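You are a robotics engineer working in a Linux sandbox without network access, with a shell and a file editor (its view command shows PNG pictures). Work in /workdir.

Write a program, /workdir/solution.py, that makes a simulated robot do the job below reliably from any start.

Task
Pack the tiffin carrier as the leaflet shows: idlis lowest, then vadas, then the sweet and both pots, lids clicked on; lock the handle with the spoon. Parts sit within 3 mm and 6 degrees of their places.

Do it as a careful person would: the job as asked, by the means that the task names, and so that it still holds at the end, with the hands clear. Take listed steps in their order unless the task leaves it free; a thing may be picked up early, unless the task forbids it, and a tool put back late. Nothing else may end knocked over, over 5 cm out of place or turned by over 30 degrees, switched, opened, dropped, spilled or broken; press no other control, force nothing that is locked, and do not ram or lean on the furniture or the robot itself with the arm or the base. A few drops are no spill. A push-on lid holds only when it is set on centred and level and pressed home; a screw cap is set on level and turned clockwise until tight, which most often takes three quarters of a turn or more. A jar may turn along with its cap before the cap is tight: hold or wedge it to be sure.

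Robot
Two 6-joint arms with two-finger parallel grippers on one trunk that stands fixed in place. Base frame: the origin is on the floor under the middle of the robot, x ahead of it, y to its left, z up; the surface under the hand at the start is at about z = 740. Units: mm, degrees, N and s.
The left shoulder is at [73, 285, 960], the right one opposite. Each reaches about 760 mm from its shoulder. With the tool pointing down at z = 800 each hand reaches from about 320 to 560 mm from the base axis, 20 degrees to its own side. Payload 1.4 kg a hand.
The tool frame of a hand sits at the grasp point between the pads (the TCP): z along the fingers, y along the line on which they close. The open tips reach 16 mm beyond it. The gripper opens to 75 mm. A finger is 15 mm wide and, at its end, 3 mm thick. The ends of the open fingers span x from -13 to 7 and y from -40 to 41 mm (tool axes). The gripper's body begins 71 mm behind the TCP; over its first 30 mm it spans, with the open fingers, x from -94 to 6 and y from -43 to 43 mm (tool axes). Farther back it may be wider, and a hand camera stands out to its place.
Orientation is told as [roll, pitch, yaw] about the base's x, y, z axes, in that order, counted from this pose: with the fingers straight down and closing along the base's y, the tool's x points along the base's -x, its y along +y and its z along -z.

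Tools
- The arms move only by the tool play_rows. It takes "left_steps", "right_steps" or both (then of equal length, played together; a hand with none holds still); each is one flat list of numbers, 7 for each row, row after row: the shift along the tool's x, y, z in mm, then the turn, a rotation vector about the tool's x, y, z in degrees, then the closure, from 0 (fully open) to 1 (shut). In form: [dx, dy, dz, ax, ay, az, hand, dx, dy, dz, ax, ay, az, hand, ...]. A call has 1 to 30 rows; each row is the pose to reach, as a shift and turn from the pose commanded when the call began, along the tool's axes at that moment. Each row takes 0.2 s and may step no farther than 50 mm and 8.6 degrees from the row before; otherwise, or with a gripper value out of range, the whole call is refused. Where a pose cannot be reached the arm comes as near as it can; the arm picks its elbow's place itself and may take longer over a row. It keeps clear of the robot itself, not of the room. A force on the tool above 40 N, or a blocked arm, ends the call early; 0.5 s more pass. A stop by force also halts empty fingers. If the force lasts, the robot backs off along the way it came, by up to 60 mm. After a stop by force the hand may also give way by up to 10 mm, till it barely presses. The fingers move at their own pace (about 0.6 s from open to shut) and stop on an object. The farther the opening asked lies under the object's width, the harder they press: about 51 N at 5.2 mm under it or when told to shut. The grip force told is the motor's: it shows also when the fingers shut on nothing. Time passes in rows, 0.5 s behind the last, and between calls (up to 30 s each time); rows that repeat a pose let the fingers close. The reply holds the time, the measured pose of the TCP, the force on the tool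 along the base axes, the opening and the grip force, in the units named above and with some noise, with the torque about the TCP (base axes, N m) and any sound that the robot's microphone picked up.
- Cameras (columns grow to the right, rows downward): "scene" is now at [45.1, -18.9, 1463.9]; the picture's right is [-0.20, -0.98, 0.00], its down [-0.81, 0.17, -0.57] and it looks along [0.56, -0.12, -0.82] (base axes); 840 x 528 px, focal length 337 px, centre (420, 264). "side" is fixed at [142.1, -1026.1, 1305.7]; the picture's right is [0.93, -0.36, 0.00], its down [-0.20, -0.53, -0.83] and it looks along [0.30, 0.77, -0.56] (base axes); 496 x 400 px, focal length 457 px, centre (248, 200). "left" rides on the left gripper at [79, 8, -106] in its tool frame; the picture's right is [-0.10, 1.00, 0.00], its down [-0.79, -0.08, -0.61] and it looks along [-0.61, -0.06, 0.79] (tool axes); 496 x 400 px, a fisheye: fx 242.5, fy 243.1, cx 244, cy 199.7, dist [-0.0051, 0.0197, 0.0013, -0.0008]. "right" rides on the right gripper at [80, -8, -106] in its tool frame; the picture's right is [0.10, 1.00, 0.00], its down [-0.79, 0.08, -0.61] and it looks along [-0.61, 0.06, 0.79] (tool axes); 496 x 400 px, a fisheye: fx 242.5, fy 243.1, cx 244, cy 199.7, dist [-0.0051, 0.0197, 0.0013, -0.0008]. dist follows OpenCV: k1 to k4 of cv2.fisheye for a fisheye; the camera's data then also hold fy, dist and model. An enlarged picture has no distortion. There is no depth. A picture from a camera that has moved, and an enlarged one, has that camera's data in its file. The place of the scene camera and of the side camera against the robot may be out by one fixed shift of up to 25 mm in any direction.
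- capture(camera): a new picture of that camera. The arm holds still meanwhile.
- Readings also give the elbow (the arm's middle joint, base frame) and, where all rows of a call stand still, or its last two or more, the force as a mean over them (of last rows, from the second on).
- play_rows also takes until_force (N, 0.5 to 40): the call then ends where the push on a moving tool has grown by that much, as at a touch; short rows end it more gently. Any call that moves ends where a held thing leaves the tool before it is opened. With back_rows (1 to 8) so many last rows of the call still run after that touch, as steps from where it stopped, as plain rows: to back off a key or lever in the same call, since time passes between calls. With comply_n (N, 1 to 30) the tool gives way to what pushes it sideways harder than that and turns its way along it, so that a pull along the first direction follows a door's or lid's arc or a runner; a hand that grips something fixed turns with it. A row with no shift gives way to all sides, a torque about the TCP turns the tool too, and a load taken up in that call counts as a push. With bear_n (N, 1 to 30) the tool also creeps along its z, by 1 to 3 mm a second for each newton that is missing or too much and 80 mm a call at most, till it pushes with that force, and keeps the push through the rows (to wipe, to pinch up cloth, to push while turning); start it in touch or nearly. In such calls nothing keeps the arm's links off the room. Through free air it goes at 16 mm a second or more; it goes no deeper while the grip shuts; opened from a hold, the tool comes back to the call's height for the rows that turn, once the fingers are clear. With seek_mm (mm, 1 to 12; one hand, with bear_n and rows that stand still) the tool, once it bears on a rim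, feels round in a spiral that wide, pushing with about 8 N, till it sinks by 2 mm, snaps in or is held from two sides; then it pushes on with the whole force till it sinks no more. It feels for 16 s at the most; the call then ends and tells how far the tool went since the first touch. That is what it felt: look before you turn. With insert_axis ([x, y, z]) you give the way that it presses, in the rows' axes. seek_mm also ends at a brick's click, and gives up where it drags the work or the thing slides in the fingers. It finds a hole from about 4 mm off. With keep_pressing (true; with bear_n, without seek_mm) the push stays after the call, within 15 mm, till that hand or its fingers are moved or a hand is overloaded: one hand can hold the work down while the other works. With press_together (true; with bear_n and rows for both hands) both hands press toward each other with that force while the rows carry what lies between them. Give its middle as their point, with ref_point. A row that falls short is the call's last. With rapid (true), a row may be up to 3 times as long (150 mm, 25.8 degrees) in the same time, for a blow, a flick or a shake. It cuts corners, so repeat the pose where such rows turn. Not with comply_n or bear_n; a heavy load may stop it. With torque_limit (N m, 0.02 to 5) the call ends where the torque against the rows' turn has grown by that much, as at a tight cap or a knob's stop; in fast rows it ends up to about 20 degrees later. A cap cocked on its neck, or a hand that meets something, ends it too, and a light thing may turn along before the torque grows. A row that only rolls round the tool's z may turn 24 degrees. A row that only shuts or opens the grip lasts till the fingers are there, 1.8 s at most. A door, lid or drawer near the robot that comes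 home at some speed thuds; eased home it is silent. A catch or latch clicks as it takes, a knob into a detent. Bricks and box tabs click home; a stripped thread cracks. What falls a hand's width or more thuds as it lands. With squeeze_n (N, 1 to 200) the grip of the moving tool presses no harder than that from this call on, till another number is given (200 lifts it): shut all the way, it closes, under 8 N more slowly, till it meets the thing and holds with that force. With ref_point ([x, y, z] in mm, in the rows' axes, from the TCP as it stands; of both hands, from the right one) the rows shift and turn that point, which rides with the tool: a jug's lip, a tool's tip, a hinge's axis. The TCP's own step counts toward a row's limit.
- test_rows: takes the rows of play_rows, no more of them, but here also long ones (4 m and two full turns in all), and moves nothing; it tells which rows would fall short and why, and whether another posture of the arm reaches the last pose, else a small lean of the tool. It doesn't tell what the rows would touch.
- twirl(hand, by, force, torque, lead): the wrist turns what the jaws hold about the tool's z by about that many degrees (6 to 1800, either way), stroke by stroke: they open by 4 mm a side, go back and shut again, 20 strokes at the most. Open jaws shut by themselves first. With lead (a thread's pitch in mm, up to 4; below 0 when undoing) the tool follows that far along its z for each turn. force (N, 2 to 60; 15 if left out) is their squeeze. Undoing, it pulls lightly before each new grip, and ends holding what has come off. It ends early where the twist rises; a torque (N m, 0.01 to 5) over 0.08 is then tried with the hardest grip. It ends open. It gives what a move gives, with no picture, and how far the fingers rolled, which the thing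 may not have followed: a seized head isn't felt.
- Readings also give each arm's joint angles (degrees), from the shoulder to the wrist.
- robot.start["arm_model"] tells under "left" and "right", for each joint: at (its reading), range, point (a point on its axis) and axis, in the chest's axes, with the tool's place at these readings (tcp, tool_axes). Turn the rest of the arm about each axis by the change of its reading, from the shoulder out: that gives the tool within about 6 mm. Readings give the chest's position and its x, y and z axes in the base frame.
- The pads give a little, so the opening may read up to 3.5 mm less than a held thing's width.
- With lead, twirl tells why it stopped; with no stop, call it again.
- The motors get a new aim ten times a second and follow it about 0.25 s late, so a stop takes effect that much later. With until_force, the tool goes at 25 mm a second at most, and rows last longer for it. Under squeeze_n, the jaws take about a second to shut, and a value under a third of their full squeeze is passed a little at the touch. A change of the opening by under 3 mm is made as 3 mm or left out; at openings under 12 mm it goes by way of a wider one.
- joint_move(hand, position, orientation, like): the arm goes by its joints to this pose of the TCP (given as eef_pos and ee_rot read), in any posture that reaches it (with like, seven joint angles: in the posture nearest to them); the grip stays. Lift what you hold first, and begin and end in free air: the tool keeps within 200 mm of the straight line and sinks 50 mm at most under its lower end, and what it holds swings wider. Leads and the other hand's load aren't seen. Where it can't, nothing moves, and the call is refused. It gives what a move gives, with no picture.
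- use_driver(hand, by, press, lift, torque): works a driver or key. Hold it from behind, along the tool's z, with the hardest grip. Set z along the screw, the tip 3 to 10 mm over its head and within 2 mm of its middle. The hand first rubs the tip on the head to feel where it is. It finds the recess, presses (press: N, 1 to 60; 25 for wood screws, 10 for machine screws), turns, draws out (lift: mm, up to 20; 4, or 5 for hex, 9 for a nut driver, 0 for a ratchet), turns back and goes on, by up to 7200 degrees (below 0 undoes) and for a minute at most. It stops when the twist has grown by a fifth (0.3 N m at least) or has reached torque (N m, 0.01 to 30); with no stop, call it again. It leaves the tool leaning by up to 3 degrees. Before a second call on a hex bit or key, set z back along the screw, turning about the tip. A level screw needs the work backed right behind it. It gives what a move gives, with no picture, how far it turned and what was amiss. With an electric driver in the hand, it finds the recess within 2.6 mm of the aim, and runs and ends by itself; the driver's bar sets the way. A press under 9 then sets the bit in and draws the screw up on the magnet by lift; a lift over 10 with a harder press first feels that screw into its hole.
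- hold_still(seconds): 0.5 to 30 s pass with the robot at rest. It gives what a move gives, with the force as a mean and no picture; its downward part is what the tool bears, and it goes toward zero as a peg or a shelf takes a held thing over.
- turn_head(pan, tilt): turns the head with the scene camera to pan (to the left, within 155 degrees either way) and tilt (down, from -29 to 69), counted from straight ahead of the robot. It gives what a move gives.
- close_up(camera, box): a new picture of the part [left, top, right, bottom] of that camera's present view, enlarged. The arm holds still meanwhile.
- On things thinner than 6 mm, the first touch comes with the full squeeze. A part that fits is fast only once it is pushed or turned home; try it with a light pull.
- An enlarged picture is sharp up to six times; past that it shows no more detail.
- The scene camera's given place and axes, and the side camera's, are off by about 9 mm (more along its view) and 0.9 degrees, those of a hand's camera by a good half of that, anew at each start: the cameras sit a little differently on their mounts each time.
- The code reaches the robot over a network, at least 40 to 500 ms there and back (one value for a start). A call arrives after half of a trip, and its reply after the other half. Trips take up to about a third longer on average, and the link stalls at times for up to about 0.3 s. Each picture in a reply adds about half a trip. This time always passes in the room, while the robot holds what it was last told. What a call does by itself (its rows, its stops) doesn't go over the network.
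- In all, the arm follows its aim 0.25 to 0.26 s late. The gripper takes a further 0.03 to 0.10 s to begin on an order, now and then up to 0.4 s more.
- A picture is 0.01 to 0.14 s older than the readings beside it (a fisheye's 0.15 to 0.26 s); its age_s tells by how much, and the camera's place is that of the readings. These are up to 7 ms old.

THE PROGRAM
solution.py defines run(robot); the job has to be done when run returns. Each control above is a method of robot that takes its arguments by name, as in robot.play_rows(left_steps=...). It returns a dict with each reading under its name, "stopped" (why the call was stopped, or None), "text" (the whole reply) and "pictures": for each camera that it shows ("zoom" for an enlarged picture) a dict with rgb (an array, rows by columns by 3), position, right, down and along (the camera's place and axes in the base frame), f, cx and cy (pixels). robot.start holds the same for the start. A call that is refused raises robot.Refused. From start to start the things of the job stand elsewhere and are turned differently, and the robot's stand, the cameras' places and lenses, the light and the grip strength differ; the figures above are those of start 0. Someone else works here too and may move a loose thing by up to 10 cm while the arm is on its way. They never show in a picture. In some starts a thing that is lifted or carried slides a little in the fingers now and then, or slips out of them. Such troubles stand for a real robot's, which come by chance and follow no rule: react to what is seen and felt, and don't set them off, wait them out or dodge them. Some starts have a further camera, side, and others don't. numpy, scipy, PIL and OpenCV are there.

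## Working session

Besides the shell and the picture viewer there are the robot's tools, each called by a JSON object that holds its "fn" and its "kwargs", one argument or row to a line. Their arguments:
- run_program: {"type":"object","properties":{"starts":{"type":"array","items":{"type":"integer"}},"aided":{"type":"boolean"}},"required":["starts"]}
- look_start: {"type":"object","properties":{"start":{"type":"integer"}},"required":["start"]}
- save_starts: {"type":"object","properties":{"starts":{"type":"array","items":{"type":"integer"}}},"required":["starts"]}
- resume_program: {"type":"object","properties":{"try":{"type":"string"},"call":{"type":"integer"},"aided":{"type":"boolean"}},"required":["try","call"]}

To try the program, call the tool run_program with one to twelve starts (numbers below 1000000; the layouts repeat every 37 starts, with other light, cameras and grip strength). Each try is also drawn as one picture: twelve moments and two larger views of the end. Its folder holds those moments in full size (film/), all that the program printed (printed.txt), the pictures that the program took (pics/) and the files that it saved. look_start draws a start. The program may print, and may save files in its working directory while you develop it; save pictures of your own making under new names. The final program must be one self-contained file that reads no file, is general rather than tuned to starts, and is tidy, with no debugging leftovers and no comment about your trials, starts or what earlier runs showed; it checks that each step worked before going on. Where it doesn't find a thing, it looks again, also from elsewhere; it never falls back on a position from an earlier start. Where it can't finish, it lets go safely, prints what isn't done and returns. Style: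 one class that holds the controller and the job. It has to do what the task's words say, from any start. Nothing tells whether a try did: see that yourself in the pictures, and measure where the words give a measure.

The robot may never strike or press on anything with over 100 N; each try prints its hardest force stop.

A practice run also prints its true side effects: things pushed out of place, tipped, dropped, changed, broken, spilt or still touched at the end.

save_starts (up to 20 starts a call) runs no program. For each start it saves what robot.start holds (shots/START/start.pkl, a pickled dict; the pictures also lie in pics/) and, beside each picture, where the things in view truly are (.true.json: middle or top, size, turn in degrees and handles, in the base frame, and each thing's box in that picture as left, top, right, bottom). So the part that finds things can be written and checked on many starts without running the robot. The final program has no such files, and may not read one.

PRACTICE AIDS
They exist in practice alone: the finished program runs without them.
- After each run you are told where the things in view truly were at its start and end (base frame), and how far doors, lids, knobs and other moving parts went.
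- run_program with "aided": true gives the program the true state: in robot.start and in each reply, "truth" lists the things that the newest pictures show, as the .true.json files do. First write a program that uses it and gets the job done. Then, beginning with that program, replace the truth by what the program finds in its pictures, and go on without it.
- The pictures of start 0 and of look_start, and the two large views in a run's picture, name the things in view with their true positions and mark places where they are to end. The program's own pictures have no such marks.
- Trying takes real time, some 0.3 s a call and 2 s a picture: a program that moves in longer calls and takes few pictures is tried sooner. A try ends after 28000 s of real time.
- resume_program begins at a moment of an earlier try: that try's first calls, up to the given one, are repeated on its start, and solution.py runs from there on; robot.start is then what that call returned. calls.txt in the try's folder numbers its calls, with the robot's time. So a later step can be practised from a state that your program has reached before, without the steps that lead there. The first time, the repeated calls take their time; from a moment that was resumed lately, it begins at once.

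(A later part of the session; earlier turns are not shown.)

```bash
cd /workdir; cat src/j_job.py
```

```text
    # ------------------------------------------------------------ the job: frame and tins

    def choose(self, kind):
        """The thing that the present step is about: the nearest one of its kind, and the same on a new attempt."""
        if self.current is None:
            self.current = min(self.loose(kind), key=lambda thing: np.linalg.norm(thing.position - self.frame.position))
        return self.current

    def in_way(self, spaces):
        """How far each thing is from being in the way of the work at the frame's place."""
        (centre, radius), (side, side_radius) = self.keep_free()
        return {thing: min(space(centre)[0] - radius, space(side)[0] - side_radius if thing.shape.height > 26 else self.FREE)
                for thing, space in spaces.items()}

    def spaces(self):
        return {thing: self.view.space([thing], edge=False) for thing in self.things if thing is not self.frame}

    def choose_frame_place(self):
        """Where both arms can work on the frame, with few things in the way."""
        duties = [("left", grip(BACK + [0, 0, height], (2, 13), 90, 30)) for height in (20, 130)]
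        duties += [("right", grip(np.array([20, -53, 262]), (-8, -7), 200, 30))]
        duties += [("right", grip(FRONT_RIGHT + [0, 0, 160], (0, 10), 150, 12))]
        duties += [("right", grip(np.array([x, 0, SPOON_SEAT]), (4, 14), 180, 38)) for x in (75, 230)]
        spaces, edge, options = self.spaces(), self.view.space([]), []
        for x, y, yaw in product(range(350, 511, 10), range(-160, 101, 10), (-12, 0, 12, 24, 34)):
            spot = self.frame_place = pose((x, y, TABLE), yaw=heading([x, y] - SHOULDER["left"][:2]) - 90 + yaw)
            if edge(spot[:3, 3])[0] < 80:
                continue
            gaps = self.in_way(spaces)
            in_way = [thing for thing, gap in gaps.items() if gap < 12]
            if any(not thing.shape.grips or thing.kind in ("idli", "vada") for thing in in_way):
                continue
            margin = min(joint_margin(self.joints(hand, spot @ T)) for hand, T in duties)
            room = min(gap for gap in gaps.values() if gap >= 12)
            if margin > 5 and self.clearance("right", spot @ duties[-1][1], 14, np.zeros((0, 3))) > 20:
                options.append((0.7 * min(margin, 24) + 0.2 * min(room, 40) - 5 * len(in_way) - 0.1 * abs(yaw), spot))
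        if not options:
            raise Trouble("no place for the frame within reach of both arms")
        self.frame_place = max(options, key=lambda option: option[0])[1]

    def set_up_frame(self):
        self.choose_frame_place()
        spot = self.frame_place
        for _ in range(10):
            gaps = self.in_way(self.spaces())
            thing = min((thing for thing in gaps if thing.shape.grips), key=gaps.get)
            if gaps[thing] < 9:
                self.move_aside(thing)
                continue
            hand, turned = self.fetch(self.frame, lambda: spot, 30)
            self.put_on_table(hand, spot @ turned)
            if self.frame_is_set_up():
                return
        raise Trouble("could not set the frame in its place")

    def frame_is_set_up(self):
        """Counts the empty frame's axes like those of its place; returns whether it stands there."""
        if self.frame.pose[:3, 0] @ self.frame_place[:3, 0] < 0:
            self.world.rename(self.frame, pose(yaw=180))
        return strayed(self.frame.pose, self.frame_place) < 10

    def approach(self, hand, goal, watch):
        """Travels toward a pose, and looks before it would enter a tight place."""
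        self.travel(hand, goal(), enter=False)
        if self.miss(hand, goal()) > 18:
            watch()

    def lower(self, hand, place, stages, watch):
        """Leads a load toward its place in stages, lining it up anew at each; returns False if it is held up.

        A stage is how far from the place it lies, along the frame's axes, and how closely it has to be met.
        After the first there is no room for large corrections.
        """
        for i, (offset, within) in enumerate(stages):
            goal = lambda: shifted(self.tool_for(hand, place()), self.frame.pose[:3, :3] @ offset)
            if self.miss(hand, goal()) > 5 and not self.feel(hand, goal()):
                return False
            for _ in range(3):
                self.world.loosen(self.held[hand], [0.3] * 6)
                watch()
                miss = self.miss(hand, goal())
                if i and miss > 8:
                    return False
                self.reach(hand, goal(), within, step=3)
                if miss < within + 2:
                    break
        return True

    def insert(self, hand, place, stages, watch):
        """Leads a load through its stages, anew from above if it is held up."""
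        load = self.held[hand]
        for _ in range(3):
            if self.lower(hand, place, stages, watch):
                return
            self.lift_clear(hand)
            self.nudged()
            self.world.loosen(load, [2] * 6)
            self.look_at_load(hand)
            poses = [shifted(self.tool_for(hand, place()), self.frame.pose[:3, :3] @ offset) for offset, _ in stages]
            if self.room_along(hand, poses + [self.tool_for(hand, place())], self.arms[hand].gap, self.things_skin()) < 1:
                break
        raise Trouble(f"the {load.kind} does not go to its place")

    def seat(self, hand, place, depth=5.0):
        """Sets the load down from just above its place; returns how far above that it came to rest."""
        goal = self.tool_for(hand, place)
        self.glide(hand, raised(goal, -depth), step=1.5)
        self.note("seat", self.arms[hand].position - goal[:3, 3])
        return self.arms[hand].position[2] - goal[2, 3]

    def nudged(self):
        """Allows for the frame having slid a little under a touch."""
        self.world.loosen(self.frame, [1.2, 1.2, 0, 0, 0, 0.8])

    def watcher(self, cameras, things, centre, half):
        """A function that measures things from these cameras round a point of the frame; the first must be seen."""
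        def watch():
            seen = [thing for camera in cameras for thing in self.look(camera, things, moved(self.frame.pose, centre), half)]
            if things[0] not in seen:
                raise Trouble(f"the {things[0].kind} is not where it was")
        return watch

    def leave_on_frame(self, hand, turned, rise, extra):
        """Lets go of a part of the carrier, which from now on goes with the frame."""
        thing = self.held[hand]
        self.release(hand, rise, extra)
        self.world.attach(thing, self.frame)
        self.world.rename(thing, turned)
        self.world.loosen(thing, [1, 1, 2, 1.5, 1.5, 1])
        self.nudged()

    def confirm_seat(self, thing, seen, height):
        """Checks that a part was seen lying level in the middle of the frame at this height."""
        off = to_vector(pose(-height * UP) @ thing.local)
        self.note(thing.kind, "off", off)
        if thing not in seen or np.abs(off[:3]).max() > 2.8 or lean(thing.local) > 2.5:
            raise Trouble(f"the {thing.kind} is not seated")
        self.rest_on(thing, self.frame, height)

    def stack_tin(self, level):
        if not self.tins and not self.frame_is_set_up():
            self.set_up_frame()
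        tin, frame = self.choose("tin"), self.frame
        floor = BASE_FLOOR + level * TIN_PITCH
        over = UPRIGHT_TOP - floor
        upright_grips = [grip for grip in tin.shape.grips if lean(grip) > 147]
        hand, turned = self.fetch(tin, lambda: raised(frame.pose, floor), over + 20, grips=upright_grips)
        place = lambda: raised(frame.pose, floor) @ turned
        aside = 32 * np.sign((turned @ inverse(tin.local))[1, 3])

        def watch():
            if frame not in self.look(hand, [tin, frame] + self.tins[-1:], moved(tin.pose, 10 * UP), 105) and \
                    tin.position[2] > TABLE + UPRIGHT_TOP and not self.look_at("scene", frame):
                raise Trouble("the frame is not where it was")

        # The tin's lower edge goes down beside the uprights' tops, where it cannot catch on them.
        stages = [((0, aside, over + 16), 2), ((0, aside, over - 16), 2), ((0, 0, over - 16), 1.5), ((0, 0, 10), 1.2)]
        self.travel(hand, self.tool_for(hand, frame.pose @ pose((0, aside, floor + over + 18)) @ turned))
        self.insert(hand, place, stages, watch)
        self.seat(hand, place())
        self.leave_on_frame(hand, turned, 50, 14)
        self.confirm_seat(tin, self.inspect(hand, tin, [frame]), floor)
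        self.disregarded |= set(self.contents() if self.tins else ())
        self.tins.append(tin)

    def inspect(self, hand, top, others):
        """Looks down on the topmost part and on other things; returns those that were found."""
        centre = moved(top.pose, 0.5 * top.shape.height * UP)
        azimuth = heading(centre - SHOULDER[hand])
        self.travel(hand, self.viewpoint(hand, centre, [aimed(azimuth, tilt)[:, 2] for tilt in (6, 16, 26)], (180, 220, 260)))
        return self.look(hand, [top] + others, centre, 85)

    # ------------------------------------------------------------ the job: what goes into the tins

    def contents(self):
        return [thing for thing in self.things if thing.parent is self.tins[-1]]

    def set_in(self, thing, support, spot, hands=HANDS):
        """Sets a thing down in the topmost tin, at a spot of that tin or of a pot in it; returns the hand."""
        tin = self.tins[-1]
        over = tin.position[2] + TIN_HEIGHT - moved(support.pose, spot)[2]
        hand, turned = self.fetch(thing, lambda: support.pose @ pose(spot), over + 15, hands)
        place = lambda: support.pose @ pose(spot) @ turned
        watch = self.watcher([hand], [tin, thing] + self.contents(), tin.local[:3, 3] + 45 * UP, 85)
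        # A thing whose place is close to the wall passes the rim a little farther in.
        outward = moved(inverse(self.frame.pose), place()[:3, 3]) * [1, 1, 0]
        inward = -unit(outward) * np.clip(np.linalg.norm(outward) + thing.shape.width / 2 - 50, 0, 3.2)
        self.approach(hand, lambda: raised(self.tool_for(hand, place()), over + 10), watch)
        self.insert(hand, place, [(inward + (over + 10) * UP, 1.3), (inward + 18 * UP, 1.3)], watch)
        self.reach(hand, raised(self.tool_for(hand, place()), 7), 0.7, step=3)
        self.seat(hand, place(), 3.5)
        self.release(hand, over + 8, 4.5)
        self.world.attach(thing, tin)
        self.world.loosen(thing, [1.5, 1.5, 2, 3, 3, 1])
        if support is tin:
            self.rest_on(thing, tin, TIN_FLOOR)
        self.nudged()
        return hand

    def check_tin(self, hand, thing):
        """Measures all that lies in the topmost tin; this thing must be among it."""
        for piece in self.contents():
            self.world.loosen(piece, [1, 1, 0, 0, 0, 0])
        others = [thing] + [piece for piece in self.contents() if piece is not thing]
        if thing not in self.inspect(hand, self.tins[-1], others):
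            self.fallen = hand, thing
            raise Trouble(f"the {thing.kind} does not lie in the tin as it should")

    def touch_top(self, piece, stroke, hands):
        """Brings shut fingers just over a piece, where they have room for a stroke; returns the hand and its pose on it."""
        tin, points = self.tins[-1], self.things_skin([piece], piece.position)
        touch = lambda *way: grip(piece.position + piece.shape.height * UP, FINGERTIP, *way)
        best = (-self.FREE, 0, None, None)

        def improved(hand, way):
            T, cost = touch(*way), 0.06 * np.abs(way[1:]).sum()
            poses = [shifted(T, stroke - 3 * UP), raised(T, -3), shifted(T, stroke + 40 * UP), raised(T, 40)]
            room = min(self.room_along(hand, poses, 0, points, floor=max(best[0] + cost, -1)), 10)
            return (room - cost, room, hand, way) if room > max(best[0] + cost, -1) else best

        for hand, *way in product(hands, range(0, 360, 15), (0, 8, 16, 24, 32), (0, 11, -11, 20, -20)):
            best = improved(hand, np.array(way, float))
        for scale, step in product((1, 1, 0.5) if best[2] else (), product((-6, 0, 6), (-4, 0, 4), (-3, 0, 3))):
            best = improved(best[2], best[3] + scale * np.array(step))
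        _, room, hand, way = best
        if room < 1.5:
            raise Trouble(f"no room for the fingers on the {piece.kind}")
        self.note("touch", hand, room, way)
        self.make_way(hand)
        self.set_gap(hand, 0, squeeze_n=30)
        self.travel(hand, raised(touch(*way), 45))
        self.watcher([hand], [tin, piece], tin.local[:3, 3] + 45 * UP, 85)()
        if self.reach(hand, raised(touch(*way), 5), 1.0) > 4:
            raise Trouble(f"something is in the way of the fingers over the {piece.kind}")
        return hand, touch(*way)

    def lift_off(self, hand, command):
        """Takes the push off the fingers and draws them up from where they are."""
        here = self.arms[hand].pose
        self.play(hand, [blend(command, here, share) for share in (0.3, 0.6, 0.8, 1)] + [raised(here, up) for up in (3, 8, 16, 28, 45)])
        self.nudged()

    def drag(self, piece, spot, hands=HANDS):
        """Slides a piece to a spot of its tin under a light touch of the shut fingers."""
        aim = lambda: (moved(self.tins[-1].pose, spot) - piece.position) * [1, 1, 0]
        hand, touch = self.touch_top(piece, aim(), hands)
        arm, stroke, command = self.arms[hand], aim(), raised(touch, -self.LIGHT)
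        self.glide(hand, command, step=1.5)
        start, onward = arm.position, stroke
        self.note("touched", start - touch[:3, 3], self.reply[hand + "_wrist_force"])
        for _ in range(5):
            shares = np.linspace(0, 1, 2 + int(np.linalg.norm(onward) / 1.5))[1:]
            self.play(hand, [shifted(command, share * onward) for share in shares])
            command, short = shifted(command, onward), (start + stroke - arm.position) * [1, 1, 0]
            self.note("dragged", stroke, short, arm.position[2] - touch[2, 3], self.reply[hand + "_wrist_force"])
            if np.linalg.norm(short) < 0.5:
                break
            onward = np.clip(0.9 * short, -3, 3)
        went = (arm.position - start) * [1, 1, 0]
        self.lift_off(hand, command)
        self.world.rename(piece, pose(inverse(piece.pose)[:3, :3] @ went))
        self.world.loosen(piece, np.array([1, 1, 0, 0, 0, 0]) * (1.5 + 0.1 * np.linalg.norm(went)))
        expected = piece.local[:3, 3].copy()
        self.check_tin(hand, piece)
        self.note("drag error", piece.local[:3, 3] - expected)

    def off(self, piece, spot):
        """How far a piece lies beside its spot."""
        return (piece.local[:3, 3] - spot) * [1, 1, 0]

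    def drag_home(self, piece, spot, hands=HANDS):
        for attempt in range(7):
            self.note(piece.kind, "off", self.off(piece, spot))
            if np.linalg.norm(self.off(piece, spot)) < 1.4 + 0.15 * attempt:
                return
            self.drag(piece, spot, hands)
        raise Trouble(f"the {piece.kind} is not at its place")

    def put_cake(self, kind, spot, start):
        """Beside the front spots the fingers have no room round a cake: it is set down at start and dragged on."""
        cake, tin = self.choose(kind), self.tins[-1]
        self.check_tin("left" if cake.parent is tin else self.set_in(cake, tin, start, ["left"]), cake)
        self.drag_home(cake, spot, ["left"])

    def put_in(self, kind, spot, hands=HANDS):
        """Sets a piece at its spot of the topmost tin, and anew as long as it lies off that."""
        piece, tin, allowance = self.choose(kind), self.tins[-1], np.zeros(3)
        for attempt in range(5):
            placed = attempt or piece.parent is not tin
            self.check_tin(self.set_in(piece, tin, spot - allowance, hands) if placed else hands[0], piece)
            off = self.off(piece, spot)
            self.note(kind, "off", off)
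            if np.linalg.norm(off) < 1.7 + 0.25 * attempt:
                return
            allowance = np.clip(allowance + 0.5 * off * bool(placed), -2, 2)
        raise Trouble(f"the {kind} is not at its place")

    def press(self, cap):
        """Presses a pot's lid straight down with the shut fingers, till it snaps or the push is too hard."""
        hand, touch = self.touch_top(cap, np.zeros(3), HANDS)
        arm, command = self.arms[hand], raised(touch, -3)
        self.glide(hand, command, step=1.5)
        start, rest = arm.position, np.array(self.reply[hand + "_wrist_force"]) * [0.5, 0.5, 0]
        for _ in range(18):
            force = self.reply[hand + "_wrist_force"] - rest
            self.note("press", arm.position - touch[:3, 3], command[:3, 3] - touch[:3, 3], force)
            if self.snapped or force[2] > 31:
                break
            command = shifted(command, np.r_[np.clip(0.6 * (force + start - arm.position)[:2], -3, 3), -4.5])
            self.play(hand, [command] * 2)
        self.lift_off(hand, command)
        self.world.loosen(cap, [1.5, 1.5, 3, 2, 2, 0])
        return hand

    def cap_pot(self, spot):
        cap, tin = self.choose("cap"), self.tins[-1]
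        pot = min((thing for thing in self.things if thing.kind == "pot"),
                  key=lambda pot: np.linalg.norm(pot.position - moved(tin.pose, spot)))
        for _ in range(3):
            if pot.parent is cap:
                break
            self.snapped = False
            self.check_tin(self.set_in(cap, pot, (CAP_SEAT + 2) * UP), cap)
            self.note("cap on pot", to_vector(inverse(pot.pose) @ cap.pose))
            hand = self.press(cap)
            if self.snapped:
                self.rest_on(cap, tin, TIN_FLOOR + CAP_SEAT)
                self.world.put(pot, pose(-CAP_SEAT * UP), np.full(6, 0.1), cap)
            self.check_tin(hand, cap)
        if pot.parent is not cap:
            raise Trouble("a pot's lid does not click on")
        self.drag_home(cap, spot)

    # ------------------------------------------------------------ the job: closing the carrier

    def put_lid(self):
        """The lid only just fits between the uprights: it goes down beside them and slides in."""
        lid, frame = self.choose("lid"), self.frame
        over = UPRIGHT_TOP - LID_SEAT
        hand, turned = self.fetch(lid, lambda: raised(frame.pose, LID_SEAT), over + 15)
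        place = lambda: raised(frame.pose, LID_SEAT) @ turned
        aside = 30 * np.sign(moved(inverse(frame.pose), SHOULDER[hand])[1])
        watch = self.watcher([hand, "scene"], [frame, self.tins[-1], lid], (LID_SEAT + 25) * UP, 100)
        self.travel(hand, self.tool_for(hand, frame.pose @ pose((0, aside, UPRIGHT_TOP + 15)) @ turned))
        self.insert(hand, place, [((0, aside, over + 12), 1.5), ((0, aside, 18), 1.0), ((0, 0, 14), 0.7)], watch)
        self.seat(hand, place())
        self.leave_on_frame(hand, pose(), 45, 12)
        self.confirm_seat(lid, self.inspect(hand, lid, [frame]), LID_SEAT)
        self.disregarded |= set(self.contents())

    def watch_from_side(self, busy):
        """Sets the left camera where it sees the near upright's top from the side, clear of the right hand's poses."""
        centre = moved(self.frame.pose, [UPRIGHT_X - 15, 0, SPOON_SEAT])
        ways = [self.frame.pose[:3, :3] @ aimed(yaw, tilt)[:, 2] for yaw in (90, 75) for tilt in (52, 62)]
        avoid = np.vstack([moved(T, GRIPPER_SKIN) for T in busy])
        self.travel("left", self.viewpoint("left", centre, ways, (200, 240, 280), avoid))

    def wiggle_down(self, hand, touch):
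        """Works the handle's slots over the uprights' tops, which they meet at this pose; returns whether it sank."""
        across = self.frame.pose[:3, 0]
        for swings in ([0, 0, 0], [2, -2, 3, -3, 4, -4, 0]):
            self.play(hand, [raised(shifted(touch, swing * across), -min(2 + 2.5 * i, 7)) for i, swing in enumerate(swings)])
            self.note("wiggle", self.arms[hand].position - touch[:3, 3], self.reply[hand + "_wrist_force"])
            if self.arms[hand].position[2] < touch[2, 3] - 4.5:
                return True
        return False

    def put_handle(self):
        handle, frame = self.choose("handle"), self.frame
        over = UPRIGHT_TOP - HANDLE_SEAT
        hand, turned = self.fetch(handle, lambda: raised(frame.pose, HANDLE_SEAT), over + 15, ("right",))
        place = lambda: raised(frame.pose, HANDLE_SEAT) @ turned
        self.travel(hand, raised(self.tool_for(hand, place()), over + 15))
        self.watch_from_side([self.tool_for(hand, place())])
        watch = self.watcher([hand, "left"], [frame, handle], [20, 0, UPRIGHT_TOP - 10], 100)
        for _ in range(4):
            self.insert(hand, place, [((over + 10) * UP, 1.2), ((over + 3) * UP, 0.5)], watch)
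            if self.wiggle_down(hand, raised(self.tool_for(hand, place()), over)):
                break
            self.lift_clear(hand)
            self.nudged()
            self.world.loosen(handle, [2] * 6)
        else:
            raise Trouble("the handle does not go over the uprights")
        self.insert(hand, place, [(7 * UP, 1.5)], watch)
        self.seat(hand, place())
        self.leave_on_frame(hand, turned, 40, 14)
        centre = moved(frame.pose, HANDLE_SEAT * UP)
        self.confirm_seat(handle, self.look("left", [frame, handle], centre, 100) + self.look(hand, [frame, handle]), HANDLE_SEAT)

    def spoon_at(self, tip, rise=0.0):
        """The spoon's pose on its way through the uprights, by the place of its tip along the frame."""
        return self.frame.pose @ pose((tip + SPOON_TIP, 0, SPOON_SEAT + rise), yaw=180)

    def thread_spoon(self):
        """Takes the spoon by its neck and threads it through both uprights, as far as the fingers let it."""
        spoon, frame, hand = self.choose("spoon"), self.frame, "right"
        neck = [grip(np.array([SPOON_NECK + 8, 0, 3]), (4.5, 13.5), 0, tilt) for tilt in (34, 38)]
        self.fetch(spoon, lambda: self.spoon_at(UPRIGHT_X + 20), 20, (hand,), neck)
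        self.travel(hand, self.tool_for(hand, self.spoon_at(UPRIGHT_X + 22, 8)))
        self.watch_from_side([self.tool_for(hand, self.spoon_at(tip)) for tip in (-70, 0, 80)])
        # Each stop lies just before or just behind something that the tip has to pass.
        stops = ((UPRIGHT_X + 16, 3), (UPRIGHT_X + 5, 1.2), (UPRIGHT_X - 8, 1.2), (34, 1), (-34, 1), (-UPRIGHT_X + 7, 1), (-UPRIGHT_X - 7, 1))
        for tip, rise in stops:
            watch = self.watcher(["left", "scene"], [frame, spoon], [(tip + UPRIGHT_X) / 2 + 15, 0, SPOON_SEAT - 10], 125)
            before = frame.position
            if not self.lower(hand, partial(self.spoon_at, tip), [(rise * UP, 0.6)], watch):
                raise Trouble("the spoon does not go through the uprights")
            self.note("spoon", to_vector(inverse(self.spoon_at(tip)) @ spoon.pose), frame.position - before)
        self.leave_on_frame(hand, pose(), 30, 10)

    def push_spoon_home(self):
        spoon, hand = next(thing for thing in self.things if thing.kind == "spoon"), "right"
        bowl = lambda: spoon.pose @ grip(np.array([-75, 0, 4]), (1, 9), 0, 36)
        watch = self.watcher(["left", "scene"], [spoon, self.frame], [40, 0, SPOON_SEAT - 10], 125)
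        for _ in range(4):
            self.world.loosen(spoon, [1.5, 0.5, 0.5, 1, 0.5, 0.5])
            watch()
            short = spoon.local[0, 3] - SPOON_HOME
            self.note("spoon", to_vector(inverse(self.spoon_at(SPOON_HOME - SPOON_TIP)) @ spoon.pose))
            if abs(short) < 1.3:
                return
            self.set_gap(hand, 44)
            self.reach(hand, raised(bowl(), 25), 1.5)
            self.reach(hand, bowl(), 0.7, step=4)
            self.set_gap(hand, 0, squeeze_n=12)
            end = shifted(self.arms[hand].pose, -short * self.frame.pose[:3, 0])
            self.reach(hand, end, 0.6, step=1.5)
            self.set_gap(hand, 44)
            self.glide(hand, raised(end, 30))
            self.world.rename(spoon, pose((short, 0, 0)))
            self.nudged()
        raise Trouble("the spoon is not pushed home")

    # ------------------------------------------------------------ the job as a whole

    def note(self, *words):
        pass

    def get_ready(self):
        for hand in HANDS:
            self.park(hand)
        self.find_all()

    def steps(self):
        """The job in the leaflet's order: what each step is called, and the step."""
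        steps = [("finding the parts", self.get_ready),
                 ("checking the hands", lambda: [self.calibrate(hand) for hand in HANDS]),
                 ("the frame", self.set_up_frame)]
        for level, kind in enumerate(("idli", "vada")):
            steps += [(f"the tin for the {kind}s", partial(self.stack_tin, level)),
                      (f"the first {kind}", partial(self.put_cake, kind, FRONT_LEFT, np.array([-13, 12, TIN_FLOOR]))),
                      (f"the second {kind}", partial(self.put_cake, kind, FRONT_RIGHT, np.array([14.5, 15.5, TIN_FLOOR]))),
                      (f"the third {kind}", partial(self.put_in, kind, BACK, ["left"]))]
        return steps + [
            ("the top tin", partial(self.stack_tin, 2)),
            ("the sweet", partial(self.put_in, "laddoo", BACK)),
            ("the first pot", partial(self.put_in, "pot", FRONT_LEFT)),
            ("the second pot", partial(self.put_in, "pot", FRONT_RIGHT)),
            ("the first pot's lid", partial(self.cap_pot, FRONT_LEFT)),
            ("the second pot's lid", partial(self.cap_pot, FRONT_RIGHT)),
            ("the carrier's lid", self.put_lid),
            ("the handle", self.put_handle),
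            ("threading the spoon", self.thread_spoon),
            ("pushing the spoon home", self.push_spoon_home),
            ("clearing the hands", lambda: [self.park(hand) for hand in HANDS[::-1]])]

    def empty_hand(self, hand):
        """Draws a hand up from where it works and puts its load, if it has one, on a free spot of the table."""
        thing = self.held[hand]
        if self.arms[hand].position[2] < TABLE + 240:
            self.lift_clear(hand)
        if thing is not None:
            self.make_way(hand)
            holding = lambda grip: [SimpleNamespace(hand=hand, grip=grip, take_room=self.FREE)]
            level = self.way_to_table(thing, holding(inverse(thing.local)))
            way = level or self.way_to_table(thing, holding(self.grips[hand]))
            if way is None:
                raise Trouble(f"no free spot for the {thing.kind}")
            place = way.place
            if not level:
                # It has swung round in the fingers too far to be set down level.
                place = place @ self.grips[hand] @ thing.local
                place = raised(place, max(TABLE + 2 - moved(place, thing.shape.skin)[:, 2].min(), 2))
            self.put_on_table(hand, place)

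    def find_fallen(self):
        """Looks for a thing that got away: in the topmost tin if it was over that, else on the table."""
        hand, thing = self.fallen
        if self.tins and np.linalg.norm((thing.position - self.frame.position)[:2]) < 70:
            top = self.tins[-1]
            spot = moved(inverse(top.pose), thing.position) * [1, 1, 0]
            heights = {"tin": [TIN_PITCH], "lid": [TIN_PITCH], "handle": [HANDLE_SEAT - top.local[2, 3]], "spoon": []}
            for height in heights.get(thing.kind, [TIN_FLOOR, TIN_FLOOR + 20]):
                yaw = heading((inverse(top.pose) @ thing.pose)[:, 0])
                self.world.put(thing, pose(spot + height * UP, yaw=yaw), [12, 12, 5, 6, 6, 5], top)
                if thing in self.inspect(hand, top, [thing]):
                    self.world.attach(thing, top if thing.shape.radius < 50 else self.frame)
                    self.fallen = None
                    return
        self.world.attach(thing, None)
        self.find_again(thing)
        self.fallen = None

    def recover(self):
        """Gets both hands empty and clear, and finds out anew where things are."""
        for hand in HANDS:
            self.empty_hand(hand)
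        if self.tins:
            self.find_stack()
        if self.fallen:
            self.find_fallen()
        if self.frame:
            self.survey([kind for kind, shape in SHAPES.items() if shape.grips and self.loose(kind)
                         and not (self.tins and kind == "frame")])

    def attempt(self, name, step):
        """Does a step, anew if it goes wrong; returns whether it is done."""
        self.current = None
        for tries in range(self.TRIES):
            try:
                if tries:
                    self.recover()
                step()
                return True
            except (Trouble, self.robot.Refused) as trouble:
                print(f"{name}: {trouble}")
        return False

    def give_up(self):
        for hand in HANDS:
            for move in (self.empty_hand, self.park):
                try:
                    move(hand)
                except (Trouble, self.robot.Refused) as trouble:
                    print(f"clearing the {hand} hand: {trouble}")

    def pack(self):
        steps = self.steps()
        for done, (name, step) in enumerate(steps):
            if not self.attempt(name, step):
                self.give_up()
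                print("Not done: " + ", ".join(name for name, _ in steps[done:]))
                return
        print("The tiffin carrier is packed and locked.")


def run(robot):
    TiffinPacker(robot).pack()
```

```bash
cd /workdir; cat src/g_control.py src/h_look.py
```

```text
# ---------------------------------------------------------------- the robot and its job

class Trouble(Exception):
    """A step did not work."""


def raised(T, height):
    return shifted(T, height * UP)


def strayed(A, B):
    """How far two poses are apart, in millimetres or degrees."""
    way = to_vector(inverse(A) @ B)
    return max(np.linalg.norm(way[:3]), np.linalg.norm(way[3:]))


def turns_of(shape):
    """The turns after which a shape looks the same."""
    return [pose(yaw=yaw) for yaw in np.arange(0, 360, shape.period or 10)]


class TiffinPacker:
    PARKED = {"left": [70, 255, 50, 0, 16, 0], "right": [-85, 255, 50, 0, 16, 0]}
    HEAD_POSES = ((-15, 55), (-38, 58), (8, 58))
    FREE, ROOMY, LIGHT, TRIES = 1e3, 19.0, 9.0, 5

    def __init__(self, robot):
        self.robot, self.world, self.things, self.disregarded = robot, Estimate(), [], set()
        self.arms, self.cameras, self.lenses, self.mounts, self.command = {}, {}, {}, {}, {}
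        self.held = dict.fromkeys(HANDS)
        self.closure = dict.fromkeys(HANDS, 0.0)
        self.lead, self.bare_lead, self.grips = dict.fromkeys(HANDS, np.zeros(6)), {}, {}
        self.fields = DistanceField(FINGER, 1.5), DistanceField(PALM + CAMERA_ARM, 3.0)
        self.reply, self.view, self.tins, self.reserved = robot.start, None, [], []
        self.frame = self.frame_place = self.current = self.fallen = self.confirmed = None
        self.snapped = False
        for hand in HANDS:
            shoulder = self.world.add(Body(pose(SHOULDER[hand])), [10, 5, 5, 0.5, 0.8, 0.2])
            self.arms[hand] = self.world.add(Arm(shoulder), np.r_[Arm.OFFSET, Arm.PLAY])
            self.lenses[hand], self.command[hand] = robot.start["pictures"][hand], self.reading(hand)
            self.mounts[hand] = inverse(self.reading(hand)) @ camera_pose(self.lenses[hand])
            self.cameras[hand] = self.world.add(Body(self.mounts[hand], self.arms[hand]), [6, 6, 6, 0.45, 0.45, 0.45])
        self.cameras["scene"] = self.world.add(Body(np.eye(4)), np.ones(6))
        self.take_in(robot.start)

    # ------------------------------------------------------------ moving

    def reading(self, hand):
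        R = Rotation.from_euler("xyz", self.reply[hand + "_ee_rot"], degrees=True).as_matrix()
        return pose(self.reply[hand + "_eef_pos"], R @ TOOL_DOWN)

    def take_in(self, reply):
        self.reply = reply
        self.snapped |= "snap" in reply["text"]
        for hand, arm in self.arms.items():
            self.world.move_arm(arm, joints_for(shifted(self.reading(hand), -SHOULDER[hand])))
            arm.gap = reply[hand + "_finger_gap"]

    def joints(self, hand, T):
        """What the joints read when the tool truly is at T."""
        arm = self.arms[hand]
        return joints_for(inverse(arm.parent.pose) @ T) - arm.offsets

    def play(self, hand, path, shake=False, **options):
        """Moves the tool through true poses, a row for each; returns whether it ran to the end.

        A dying shake at the end frees the joints from their friction. What the tool is then still
        short by is sag, and the command leads by that from there on.
        """
        lead, aims = self.lead[hand], [self.command[hand]]
        joints = [self.joints(hand, pose(T[:3, 3] + lead[:3], from_vector(lead)[:3, :3] @ T[:3, :3])) for T in path]
        for q in joints + (list(joints[-1] + SHAKE) if shake else []):
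            aim, last = shifted(arm_chain(np.clip(q, JOINT_LOW - 3, JOINT_HIGH + 3))[0], SHOULDER[hand]), aims[-1]
            count = steps_between(last, aim, 45, 8)
            aims += [blend(last, aim, (i + 1) / count) for i in range(count)]
        if not self.send(hand, aims[1:], options):
            return False
        if shake:
            T, arm = path[-1], self.arms[hand]
            short = np.r_[T[:3, 3] - arm.position, to_vector(T @ inverse(arm.pose))[3:]]
            self.lead[hand] = np.clip(lead + 0.6 * np.clip(short, -3, 3), -LEAD_LIMIT, LEAD_LIMIT)
        return True

    def send(self, hand, aims, options, alarms=0):
        """Plays commanded poses, as many in one call as it takes."""
        while aims:
            count = 30 if steps_between(self.command[hand], aims[:30][-1], self.FREE, 60) == 1 else 20
            rows = [np.r_[to_vector(inverse(self.command[hand]) @ aim), self.closure[hand]] for aim in aims[:count]]
            self.take_in(self.robot.play_rows(**{hand + "_steps": np.ravel(rows).tolist()}, **options))
            stopped = self.reply["stopped"]
            if not stopped:
                self.command[hand] = aims[len(rows) - 1]
            elif "row's line" in stopped:
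                line = [blend(A, B, share) for A, B in pairwise([self.command[hand]] + aims[:count])
                        for share in np.linspace(0, 1, 12)]
                self.command[hand] = min(line, key=lambda T: np.linalg.norm(T[:3, 3] - self.reply[hand + "_eef_pos"]))
            else:
                self.command[hand] = self.reading(hand)
            self.check_hold(hand)
            if stopped:
                if "left the tool" not in stopped or alarms > 2:
                    return False
                nearest = np.argmin([strayed(self.command[hand], aim) for aim in aims[:count]])
                return self.send(hand, aims[nearest:], options, alarms + 1)
            aims = aims[count:]
        return True

    def check_hold(self, hand):
        thing = self.held[hand]
        if thing is not None and (self.arms[hand].gap < thing.shape.least_gap or self.reply[hand + "_finger_force"] < 0.6):
            self.let_go(hand)
            self.fallen = hand, thing
            raise Trouble(f"the {thing.kind} slipped out of the fingers")

    def glide(self, hand, T, step=12.0, **options):
        """Moves in a straight line, by so many millimetres a row."""
        start = self.arms[hand].pose
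        count = steps_between(start, T, step, 4)
        return self.play(hand, [blend(start, T, (i + 1) / count) for i in range(count)], **options)

    def miss(self, hand, T):
        """How far the tool is from a pose, in millimetres and degrees; height counts less."""
        arm = self.arms[hand]
        return np.linalg.norm(np.r_[(T[:3, 3] - arm.position) * [1, 1, 0.6], to_vector(inverse(arm.pose) @ T)[3:]])

    def reach(self, hand, T, within=1.0, step=8.0, tries=3):
        """Goes straight to a pose and comes to rest there; returns how far off it is in the end."""
        lead = self.lead[hand]
        for _ in range(tries):
            if self.miss(hand, T) < within:
                break
            self.glide(hand, T, step, shake=True)
        if self.miss(hand, T) > max(within, 4):
            self.lead[hand] = lead
        return self.miss(hand, T)

    def feel(self, hand, T, step=5.0):
        """Goes straight to a pose, giving up at a firm touch; returns whether it got there."""
        for _ in range(3):
            miss = self.miss(hand, T)
            if miss < 4 or self.glide(hand, T, step, until_force=7):
                break
            if self.miss(hand, T) > miss - 2.5:
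                return False
        return self.reach(hand, T, 2.5, tries=4) < 4.5

    def set_gap(self, hand, gap, **options):
        """Works the fingers while the arm's command stays as it is."""
        self.closure[hand] = float(np.clip(1 - gap / FULL_GAP, 0, 1))
        self.send(hand, [self.command[hand]] * 2, options)

    def let_go(self, hand):
        thing, self.held[hand] = self.held[hand], None
        if thing is not None:
            self.world.attach(thing, None)
            self.lead[hand] = self.bare_lead[hand]

    # ------------------------------------------------------------ keeping clear

    def links(self, hand, q):
        """Balls that cover the forearm and the wrist: their middles and radii."""
        arm = self.arms[hand]
        _, (_, _, elbow, pitch, wrist, _), axes = arm_chain(q + arm.offsets)
        middles = np.vstack([np.linspace(elbow, pitch, 7), wrist, wrist + 65 * axes[4]])
        return moved(arm.parent.pose, middles), np.array([50] * 7 + [42, 45])

    def things_skin(self, without=(), near=None):
        """Points on the things that stand about."""
        points = np.vstack([np.zeros((0, 3))] + [
            moved(thing.pose, thing.shape.skin) for thing in self.things if thing not in without
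            and thing not in self.held.values() and (thing not in self.disregarded or thing.kind == "tin")])
        return points if near is None else points[np.linalg.norm((points - near)[:, :2], axis=1) < 330]

    def obstacles(self, hand):
        """Points on all that the hand must not touch, the other arm and its load included."""
        other = HANDS[hand == "left"]
        middles, radii = self.links(other, self.arms[other].read)
        load = self.held[other]
        return np.vstack([self.things_skin(), (middles[:, None] + radii[:, None, None] * BALL).reshape(-1, 3),
                          moved(self.arms[other].pose, GRIPPER_SKIN)] + ([moved(load.pose, load.shape.skin)] if load else []))

    def clearance(self, hand, T, gap, points, own=None, floor=-np.inf, slack=None):
        """The least room round the arm in mm, with nearness to a joint's stop and to the trunk counted in.

        own are points that only the fingers may touch. Stops early once the room is under floor.
        With slack, stops and trunk count only where they are reached, give or take that.
        """
        q = self.joints(hand, T)
        corners = moved(T, gripper_corners(gap))
        heights = corners[:, 2] - TABLE
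        leeway = min(3 * (joint_margin(q) - 1), np.hypot(*(corners - SHOULDER[hand])[:, :2].T).min() - 100)
        room = min(leeway if slack is None else 10 * (leeway + slack), 30 * heights[:48].min(), heights[48:].min() - 2)
        if room <= max(floor, 0):
            return room
        local = moved(inverse(T), points)
        room = min(room, self.fields[0].nearest(np.c_[local[:, 0], np.abs(local[:, 1]) - gap / 2, local[:, 2]]))
        if room <= floor:
            return room
        if own is not None:
            points, local = np.vstack([points, own]), np.vstack([local, moved(inverse(T), own)])
        middles, radii = self.links(hand, q)
        tall = points[points[:, 2] > (middles[:, 2] - radii).min() - 30][::2]
        return min(room, self.fields[1].nearest(local) - 1,
                   (cdist(middles, tall).min(1, initial=self.FREE) - radii).min())

    def room_along(self, hand, poses, gap, points, own=None, floor=-np.inf):
        room = np.inf
        for T in poses:
            room = min(room, self.clearance(hand, T, gap, points, own, floor))
            if room <= floor:
                break
        return room

    def room_for(self, hand):
        """A function that tells the room round a hand and its load at a pose."""
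        arm, load, points = self.arms[hand], self.held[hand], self.obstacles(hand)
        tree, slack = cKDTree(points), 4 + max(0, -3 * (joint_margin(arm.read) - 1))

        def room(T):
            free = self.clearance(hand, T, arm.gap, points, slack=slack)
            if load is None or free < 0:
                return free
            skin = moved(T @ load.local, load.shape.skin[::1 + len(load.shape.skin) // 200])
            return min(free, tree.query(skin, distance_upper_bound=40)[0].min() - 1, skin[:, 2].min() - TABLE)
        return room

    def way_out(self, hand, T, room):
        """The best straight way from a pose to one with room round it, as poses 10 mm apart."""
        level, first, options = np.array([1, 1, 0]), room(T), []
        backward = unit(T[:3, 0] * level), unit((SHOULDER[hand] - T[:3, 3]) * level)
        for way in [UP] + [unit(UP + share * back) for share in (0.35, 0.9, 2.5) for back in backward]:
            path, rooms = [T], [first]
            while len(path) < 22 and min(first, 0) - 1 < rooms[-1] < self.ROOMY:
                path.append(shifted(T, 10 * len(path) * way))
                rooms.append(room(path[-1]))
            count = np.argmax(rooms) + 1
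            least = min(rooms[1:count] or [first])
            options.append((min(least, first, 12) + 0.4 * min(max(rooms), self.ROOMY) - 0.03 * count, path[:count]))
            if rooms[-1] >= self.ROOMY and least > min(first, 12) - 1:
                break
        return max(options, key=lambda option: option[0])[1]

    def route(self, hand, ends, is_clear):
        """A short clear way between two poses, as poses about 20 mm or 5 degrees apart; None if there is none.

        It leads over poses above the ends, and over more and more that are drawn round the straight way.
        """
        shoulder, random = self.arms[hand].parent.position, np.random.default_rng(0)
        nodes = start, end = [to_polar(shifted(T, -shoulder)) for T in ends]
        place = lambda v: shifted(from_polar(v), shoulder)

        def leg(i, j):
            a, b = nodes[i], nodes[j]
            count = max(steps_between(from_polar(a), from_polar(b), 20, 5), int(np.abs(b - a)[[0, 3]].max() / 5))
            return [place(v) for v in np.linspace(a, b, count + 1)[1:]]

        @cache
        def is_open(i, j):
            poses = leg(i, j)
            return all(is_clear(T) for T in poses[1::3] + poses[::3] + poses[2::3])

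        blocked = []
        for spread in (0, 0.5, 1, 1.5):
            trials = np.array([np.r_[v[:2], v[2] + rise, v[3:]] for v in (start, end) for rise in (40, 80, 130, 190)])
            if spread:
                trials = start + np.outer(random.uniform(-0.4, 1.4, 90).clip(0, 1), end - start)
                trials += spread * random.normal(size=trials.shape) * [12, 70, 40, 15, 10, 8]
                trials[:, 2] += random.uniform(0, 1, len(trials)) * np.maximum(70 - trials[:, 2], 0)
            nodes = nodes + [v for v in trials if is_clear(place(v))]
            lengths = cdist(*[np.array(nodes) * [6, 1, 1, 3, 3, 3]] * 2) ** (1 + spread / 3) + 30
            for _ in range(120):
                lengths[tuple(np.array(blocked, int).reshape(-1, 2).T)] = np.inf
                total, onward = dijkstra(np.maximum(lengths, lengths.T), indices=1, return_predecessors=True)
                if np.isinf(total[0]):
                    break
                legs = [(0, onward[0])]
                while legs[-1][1] != 1:
                    legs.append((legs[-1][1], onward[legs[-1][1]]))
                shut = next((pair for pair in legs if not is_open(*pair)), None)
                if shut is None:
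                    return [T for pair in legs for T in leg(*pair)]
                blocked.append(shut)
        return None

    def travel(self, hand, goal, enter=True):
        """Goes to a pose by a way that keeps the hand and its load clear of everything.

        Tight places are left and entered slowly and in a straight line; without enter it stops before that.
        """
        arm, load, room = self.arms[hand], self.held[hand], self.room_for(hand)
        out, into = self.way_out(hand, arm.pose, room), self.way_out(hand, goal, room)[::-1]

        def lowest(T):
            return min(T[2, 3] - 15, np.inf if load is None else (T @ load.local)[2, 3]) - TABLE

        def is_clear(share, T):
            away = np.linalg.norm(ends[:, :3] - T[:3, 3], axis=1)
            return (lowest(T) > share * min(62, (ends[:, 4] - 3 + 0.4 * away).min())
                    and room(T) > share * min(22, (0.7 * ends[:, 3] + 0.1 * away).min()))

        ends = np.array([np.r_[T[:3, 3], room(T), lowest(T)] for T in (out[-1], into[0])])
        for share in (1, 0.6, 0.3):
            middle = self.route(hand, (out[-1], into[0]), partial(is_clear, share))
            if middle is not None:
                break
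        else:
            raise Trouble(f"no clear way for the {hand} arm")
        path = out[1:] + [blend(out[-1], middle[0], 0.4)] + middle[:-1] + [blend(([out[-1]] + middle)[-2], into[0], 0.6)]
        if not self.play(hand, path + into[:1] + (into if enter else into[:1])):
            raise Trouble(f"the {hand} arm was stopped on its way: {self.reply['stopped']}")

    def park(self, hand):
        parked = shifted(from_polar(self.PARKED[hand]), SHOULDER[hand])
        if self.miss(hand, parked) > 45:
            self.travel(hand, parked)

    def make_way(self, hand):
        """Takes the other arm out of this one's room."""
        self.park(HANDS[hand == "left"])

    # ------------------------------------------------------------ looking

    def picture(self, camera, centre=None, half=0.0):
        """A whole picture, or one enlarged to half millimetres round a point."""
        if centre is None:
            lens = self.robot.capture(camera=camera)["pictures"][camera]
        else:
            whole, point = self.lenses[camera], moved(inverse(self.cameras[camera].pose), centre)
            size = np.array(whole["rgb"].shape[1::-1], float)
            reach = np.clip(half * whole["f"] / np.linalg.norm(point), size[1] / 12, 0.36 * size[1])
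            reach = reach * np.array([size[0] / size[1] if camera == "scene" else 1, 1])
            middle = np.clip(project(whole, point)[0], reach + 1, size - reach - 1)
            lens = self.robot.close_up(camera=camera, box=np.r_[middle - reach, middle + reach].tolist())["pictures"]["zoom"]
        if camera in HANDS:
            read = camera_pose(lens) @ inverse(self.mounts[camera])
            self.world.move_arm(self.arms[camera], joints_for(shifted(read, -SHOULDER[camera])))
        return smoothed(lens)

    def screens(self, camera):
        """The solids that can hide things, in a camera's axes."""
        into = inverse(self.cameras[camera].pose)
        planes = [moved_planes(into @ arm.pose, gripper_planes(arm.gap)) for arm in self.arms.values()]
        planes += [moved_planes(into @ thing.pose, thing.shape.planes) for thing in self.things
                   if thing not in self.disregarded and np.linalg.norm(thing.position - self.cameras[camera].position) < (
                       2000 if camera == "scene" else 520)]
        return np.concatenate(planes)

    def measure(self, camera, lens, body, shape, screens, least=0.42):
        """Matches one shape in a picture and takes in the result, if it is convincing.

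        Where a thing fits poorly, tries whether it has been nudged or has slid in the fingers.
        """
        eye = self.cameras[camera]

        def attempt():
            fit = match(lens, shape, inverse(eye.pose) @ body.pose, self.world.spread(body, eye), screens)
            return fit if fit and fit.line.share > 0.22 and fit.score > least and fit.surprise < 36 else None

        best = attempt()
        if body.kind and (best is None or best.score < 0.62 or best.surprise > 14):
            known = self.world.covariance.copy()
            slide = 2.5 if body.parent in self.tins else 6
            self.world.loosen(self.frame if body in self.tins else body,
                              [5, 5, 4, 4, 4, 5] if body in self.held.values() else [slide, slide, 0.2, 0.1, 0.1, 5])
            wider = attempt()
            if wider and wider.score > (max(best.score + 0.08 * (best.surprise < 14), 0.5) if best else 0.55):
                best = wider
            else:
                self.world.covariance = known
        if best:
            self.world.update(body, eye, best.change, best.information)
        return best

    def look(self, camera, things, centre=None, half=0.0):
        """Takes a picture and measures these things in it, in turn; returns those that were found."""
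        lens, screens = self.picture(camera, centre, half), self.screens(camera)
        return [thing for thing in things if self.measure(camera, lens, thing, thing.shape, screens)]

    def look_at(self, camera, thing, least=0.42):
        """Looks closely at one thing; returns whether it is there."""
        middle = moved(thing.pose, 0.5 * thing.shape.height * UP)
        doubt = np.sqrt(np.trace(self.world.spread(thing, self.cameras[camera])[:3, :3]))
        half = np.hypot(thing.shape.radius, 0.5 * thing.shape.height) + 22 + 2 * doubt
        lens, screens = self.picture(camera, middle, half), self.screens(camera)
        if not self.measure(camera, lens, thing, thing.shape, screens, least):
            return False
        if thing.shape.spun and thing.parent is None:
            yaw, gain = best_turn(lens, thing.shape, inverse(self.cameras[camera].pose) @ thing.pose)
            if abs(yaw) > 5 and gain > 0.06:
                self.world.rename(thing, pose(yaw=yaw))
                self.world.loosen(thing, [2, 2, 0, 0, 0, 3])
                self.measure(camera, lens, thing, thing.shape, screens)
        return True

    def loose(self, *kinds):
        """The things of these kinds that are not yet packed."""
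        return [thing for thing in self.things if thing.kind in kinds and thing.parent is None]

    def rest_on(self, thing, support, height, within=0.3):
        """Takes in that a thing stands level at this height on the table (None) or on another thing."""
        local = thing.pose if support is None else inverse(support.pose) @ thing.pose
        self.world.constrain(thing, support, pose(np.r_[local[:2, 3], height], yaw=heading(local[:, 0])),
                             [self.FREE, self.FREE, within, within / 2, within / 2, self.FREE])

    def turn_head(self, pan, tilt):
        self.take_in(self.robot.turn_head(pan=pan, tilt=tilt))
        self.lenses["scene"] = self.picture("scene")
        self.world.put(self.cameras["scene"], camera_pose(self.lenses["scene"]), [14, 14, 14, 0.8, 0.8, 0.8])

    def sightings(self, kinds):
        """Finds things of these kinds on the table, each place once, the surest first: kind, pose, picture."""
        eye = self.cameras["scene"].pose
        self.view = PlanView(self.picture("scene"), eye)
        zooms, trials = [], []
        for kind in kinds:
            shape = SHAPES[kind]
            spare = 5 - shape.count if kind in ("tin", "lid", "frame") else 3 * (kind in ("handle", "spoon"))
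            for score, T in self.view.candidates(shape.mark, shape.count + spare):
                if not shape.grips:
                    trials.append((2 + score, kind, T, None))
                    continue
                T = raised(T, {"spoon": 11, "idli": 4, "vada": 4}.get(kind, 0))
                middle = moved(T, shape.mark.height * UP)
                zoom = next((lens for at, lens in zooms if np.linalg.norm(project(lens, moved(inverse(eye), middle))
                                                                        - at) < 120), None)
                if zoom is None:
                    zoom = self.picture("scene", middle, 200)
                    zooms.append((project(zoom, moved(inverse(eye), middle)), zoom))
                fit, T = recognise(zoom, eye, shape, T)
                if fit > 0.4 and not (self.tins and np.linalg.norm((T[:3, 3] - self.frame.position)[:2]) < 75):
                    trials.append((fit + 0.3 * score, kind, T, zoom))
        found = []
        for _, kind, T, zoom in sorted(trials, key=lambda trial: -trial[0]):
            room = SHAPES[kind].count - sum(thing.kind == kind and thing.parent is not None for thing in self.things)
            sight = unit(T[:3, 3] + SHAPES[kind].mark.height * UP - eye[:3, 3])
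            if sum(kind == other[0] for other in found) < room and all(
                    np.linalg.norm(sight - other[3]) > 0.025 or not (zoom and other[2]) for other in found):
                found.append((kind, T, zoom, sight))
        return [each[:3] for each in found]

    def survey(self, kinds):
        """Brings the list of things up to date with the head camera; returns the things it saw."""
        for hand in HANDS:
            self.park(hand)
        eye, seen = self.cameras["scene"], []
        sightings = self.sightings(kinds)
        apart = lambda thing, T: np.linalg.norm((thing.position - T[:3, 3])[:2])
        for kind, T, zoom in sorted(sightings, key=lambda s: min((apart(t, s[1]) for t in self.loose(s[0])), default=0)):
            known = [thing for thing in self.loose(kind) if thing not in seen]
            thing = min(known, key=lambda thing: apart(thing, T), default=None)
            if thing is None:
                thing = self.world.add(Body(T, kind=kind), np.ones(6))
                self.things.append(thing)
            seen.append(thing)
            if known and zoom is None:
                continue
            self.world.put(thing, inverse(eye.pose) @ T, [8, 8, 8, 2, 2, 3], eye)
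            self.world.attach(thing, None)
            self.stand(thing)
            if zoom is not None:
                self.measure("scene", zoom, thing, thing.shape, ())
        return seen

    def stand(self, thing):
        """Takes in at what height a loose thing stands: on the table, on the tray or on the spoon's rest."""
        height = 0.0
        for below in self.loose("tray", "rest"):
            local = moved(inverse(below.pose), thing.position)
            if below is not thing and (np.abs(local[:2]) < below.shape.footprint[:, :2].max(0)).all():
                height = {"tray": 4.0, "rest": 11.0}[below.kind]
        if thing.kind == "spoon" and not self.loose("rest"):
            height = 11.0
        self.rest_on(thing, None, TABLE + height, 0.6 if height else 0.25)

    def find_all(self):
        """Finds every thing of the job, from other places of the head if need be."""
        kinds = sorted((kind for kind, shape in SHAPES.items() if shape.count), key=lambda kind: bool(SHAPES[kind].grips))
        for pan, tilt in self.HEAD_POSES:
            self.turn_head(pan, tilt)
            self.survey(kinds)
            missing = [kind for kind in kinds if len(self.loose(kind)) < SHAPES[kind].count]
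            if not missing:
                self.frame = self.loose("frame")[0]
                rest = self.world.add(Body(self.loose("spoon")[0].pose @ pose((17, 0, -11)), kind="rest"), np.zeros(6))
                self.things.append(rest)
                return
        raise Trouble("did not find: " + ", ".join(missing))

    def find_again(self, thing):
        alike = ("tin", "lid") if self.tins else ("tin", "lid", "frame")
        kinds = alike if thing.kind in alike else (thing.kind,)
        for attempt, (pan, tilt) in enumerate(self.HEAD_POSES):
            if attempt:
                self.turn_head(pan, tilt)
            if thing in self.survey(kinds):
                return
        raise Trouble(f"lost the {thing.kind}")

    def find_stack(self):
        """Finds the frame with its tins again, should it have been moved."""
        for hand in HANDS:
            self.park(hand)
        top = ([self.tins[-1]] + [thing for thing in self.things if thing.kind == "lid" and thing.parent])[-1]
        for doubt in (0, 35):
            self.world.loosen(self.frame, [doubt, doubt, 0, 0, 0, 0])
            if self.look_at("scene", top) and self.look_at("scene", self.frame):
                return
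        raise Trouble("lost the carrier")

    def viewpoint(self, hand, centre, ways, distances, avoid=np.zeros((0, 3))):
        """The tool pose with most room from which the camera sees a point along one of these ways."""
        points, mount, options = np.vstack([self.obstacles(hand), avoid]), self.cameras[hand].local, []
        azimuth = heading(centre - SHOULDER[hand])
        for way, distance, off_axis, yaw in product(ways, distances, (6, 18), range(-90, 91, 15)):
            sight, across = turn(1, -off_axis) @ UP, along(azimuth + yaw + 90)
            R = Rotation.align_vectors([unit(way), across], [sight, (0, 1, 0)], [np.inf, 1])[0].as_matrix()
            T = pose(centre - distance * unit(way) - R @ mount[:3, 3], R)
            options.append((0.03 * abs(yaw) + 0.02 * distance + 0.01 * self.miss(hand, T), T))
        best, best_value = None, -np.inf
        for cost, T in sorted(options, key=lambda option: option[0]):
            room = min(self.clearance(hand, T, self.arms[hand].gap, points), 25) if 25 - cost > best_value else 0
            if room > 8 and room - cost > best_value:
                best, best_value = T, room - cost
        if best is None:
            raise Trouble(f"no place for the {hand} camera to look from")
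        return best

    def calibrate(self, hand):
        """Learns how the camera sits on the hand and how far the joints are off their readings."""
        arm, inward = self.arms[hand], -20 if hand == "left" else 10
        self.make_way(hand)
        for i, (swing, yaw, tilt, side) in enumerate(((0, 0, 12, 0), (0, 55, 24, 0), (0, -55, 24, 0), (10, 0, 30, 20))):
            polar = [inward + swing, 340 + 2 * tilt, 35, yaw, tilt, side]
            self.travel(hand, shifted(from_polar(polar), SHOULDER[hand]))
            if i < 3:
                self.set_gap(hand, (18, 45, 72)[i])
                lens = self.picture(hand, moved(arm.pose, [-8, 0, -5]), 30 + 0.8 * arm.gap)
                self.measure(hand, lens, arm, finger_outline(arm.gap), (), least=0.5)
            near = [thing for thing in self.things if thing.shape.grips
                    and np.linalg.norm(thing.position - self.cameras[hand].position) < 520]
            rank = {"tin": 0, "lid": 0, "cap": 1, "laddoo": 1, "frame": 1, "handle": 2}
            self.look(hand, sorted(near, key=lambda thing: rank.get(thing.kind, 3)))
```

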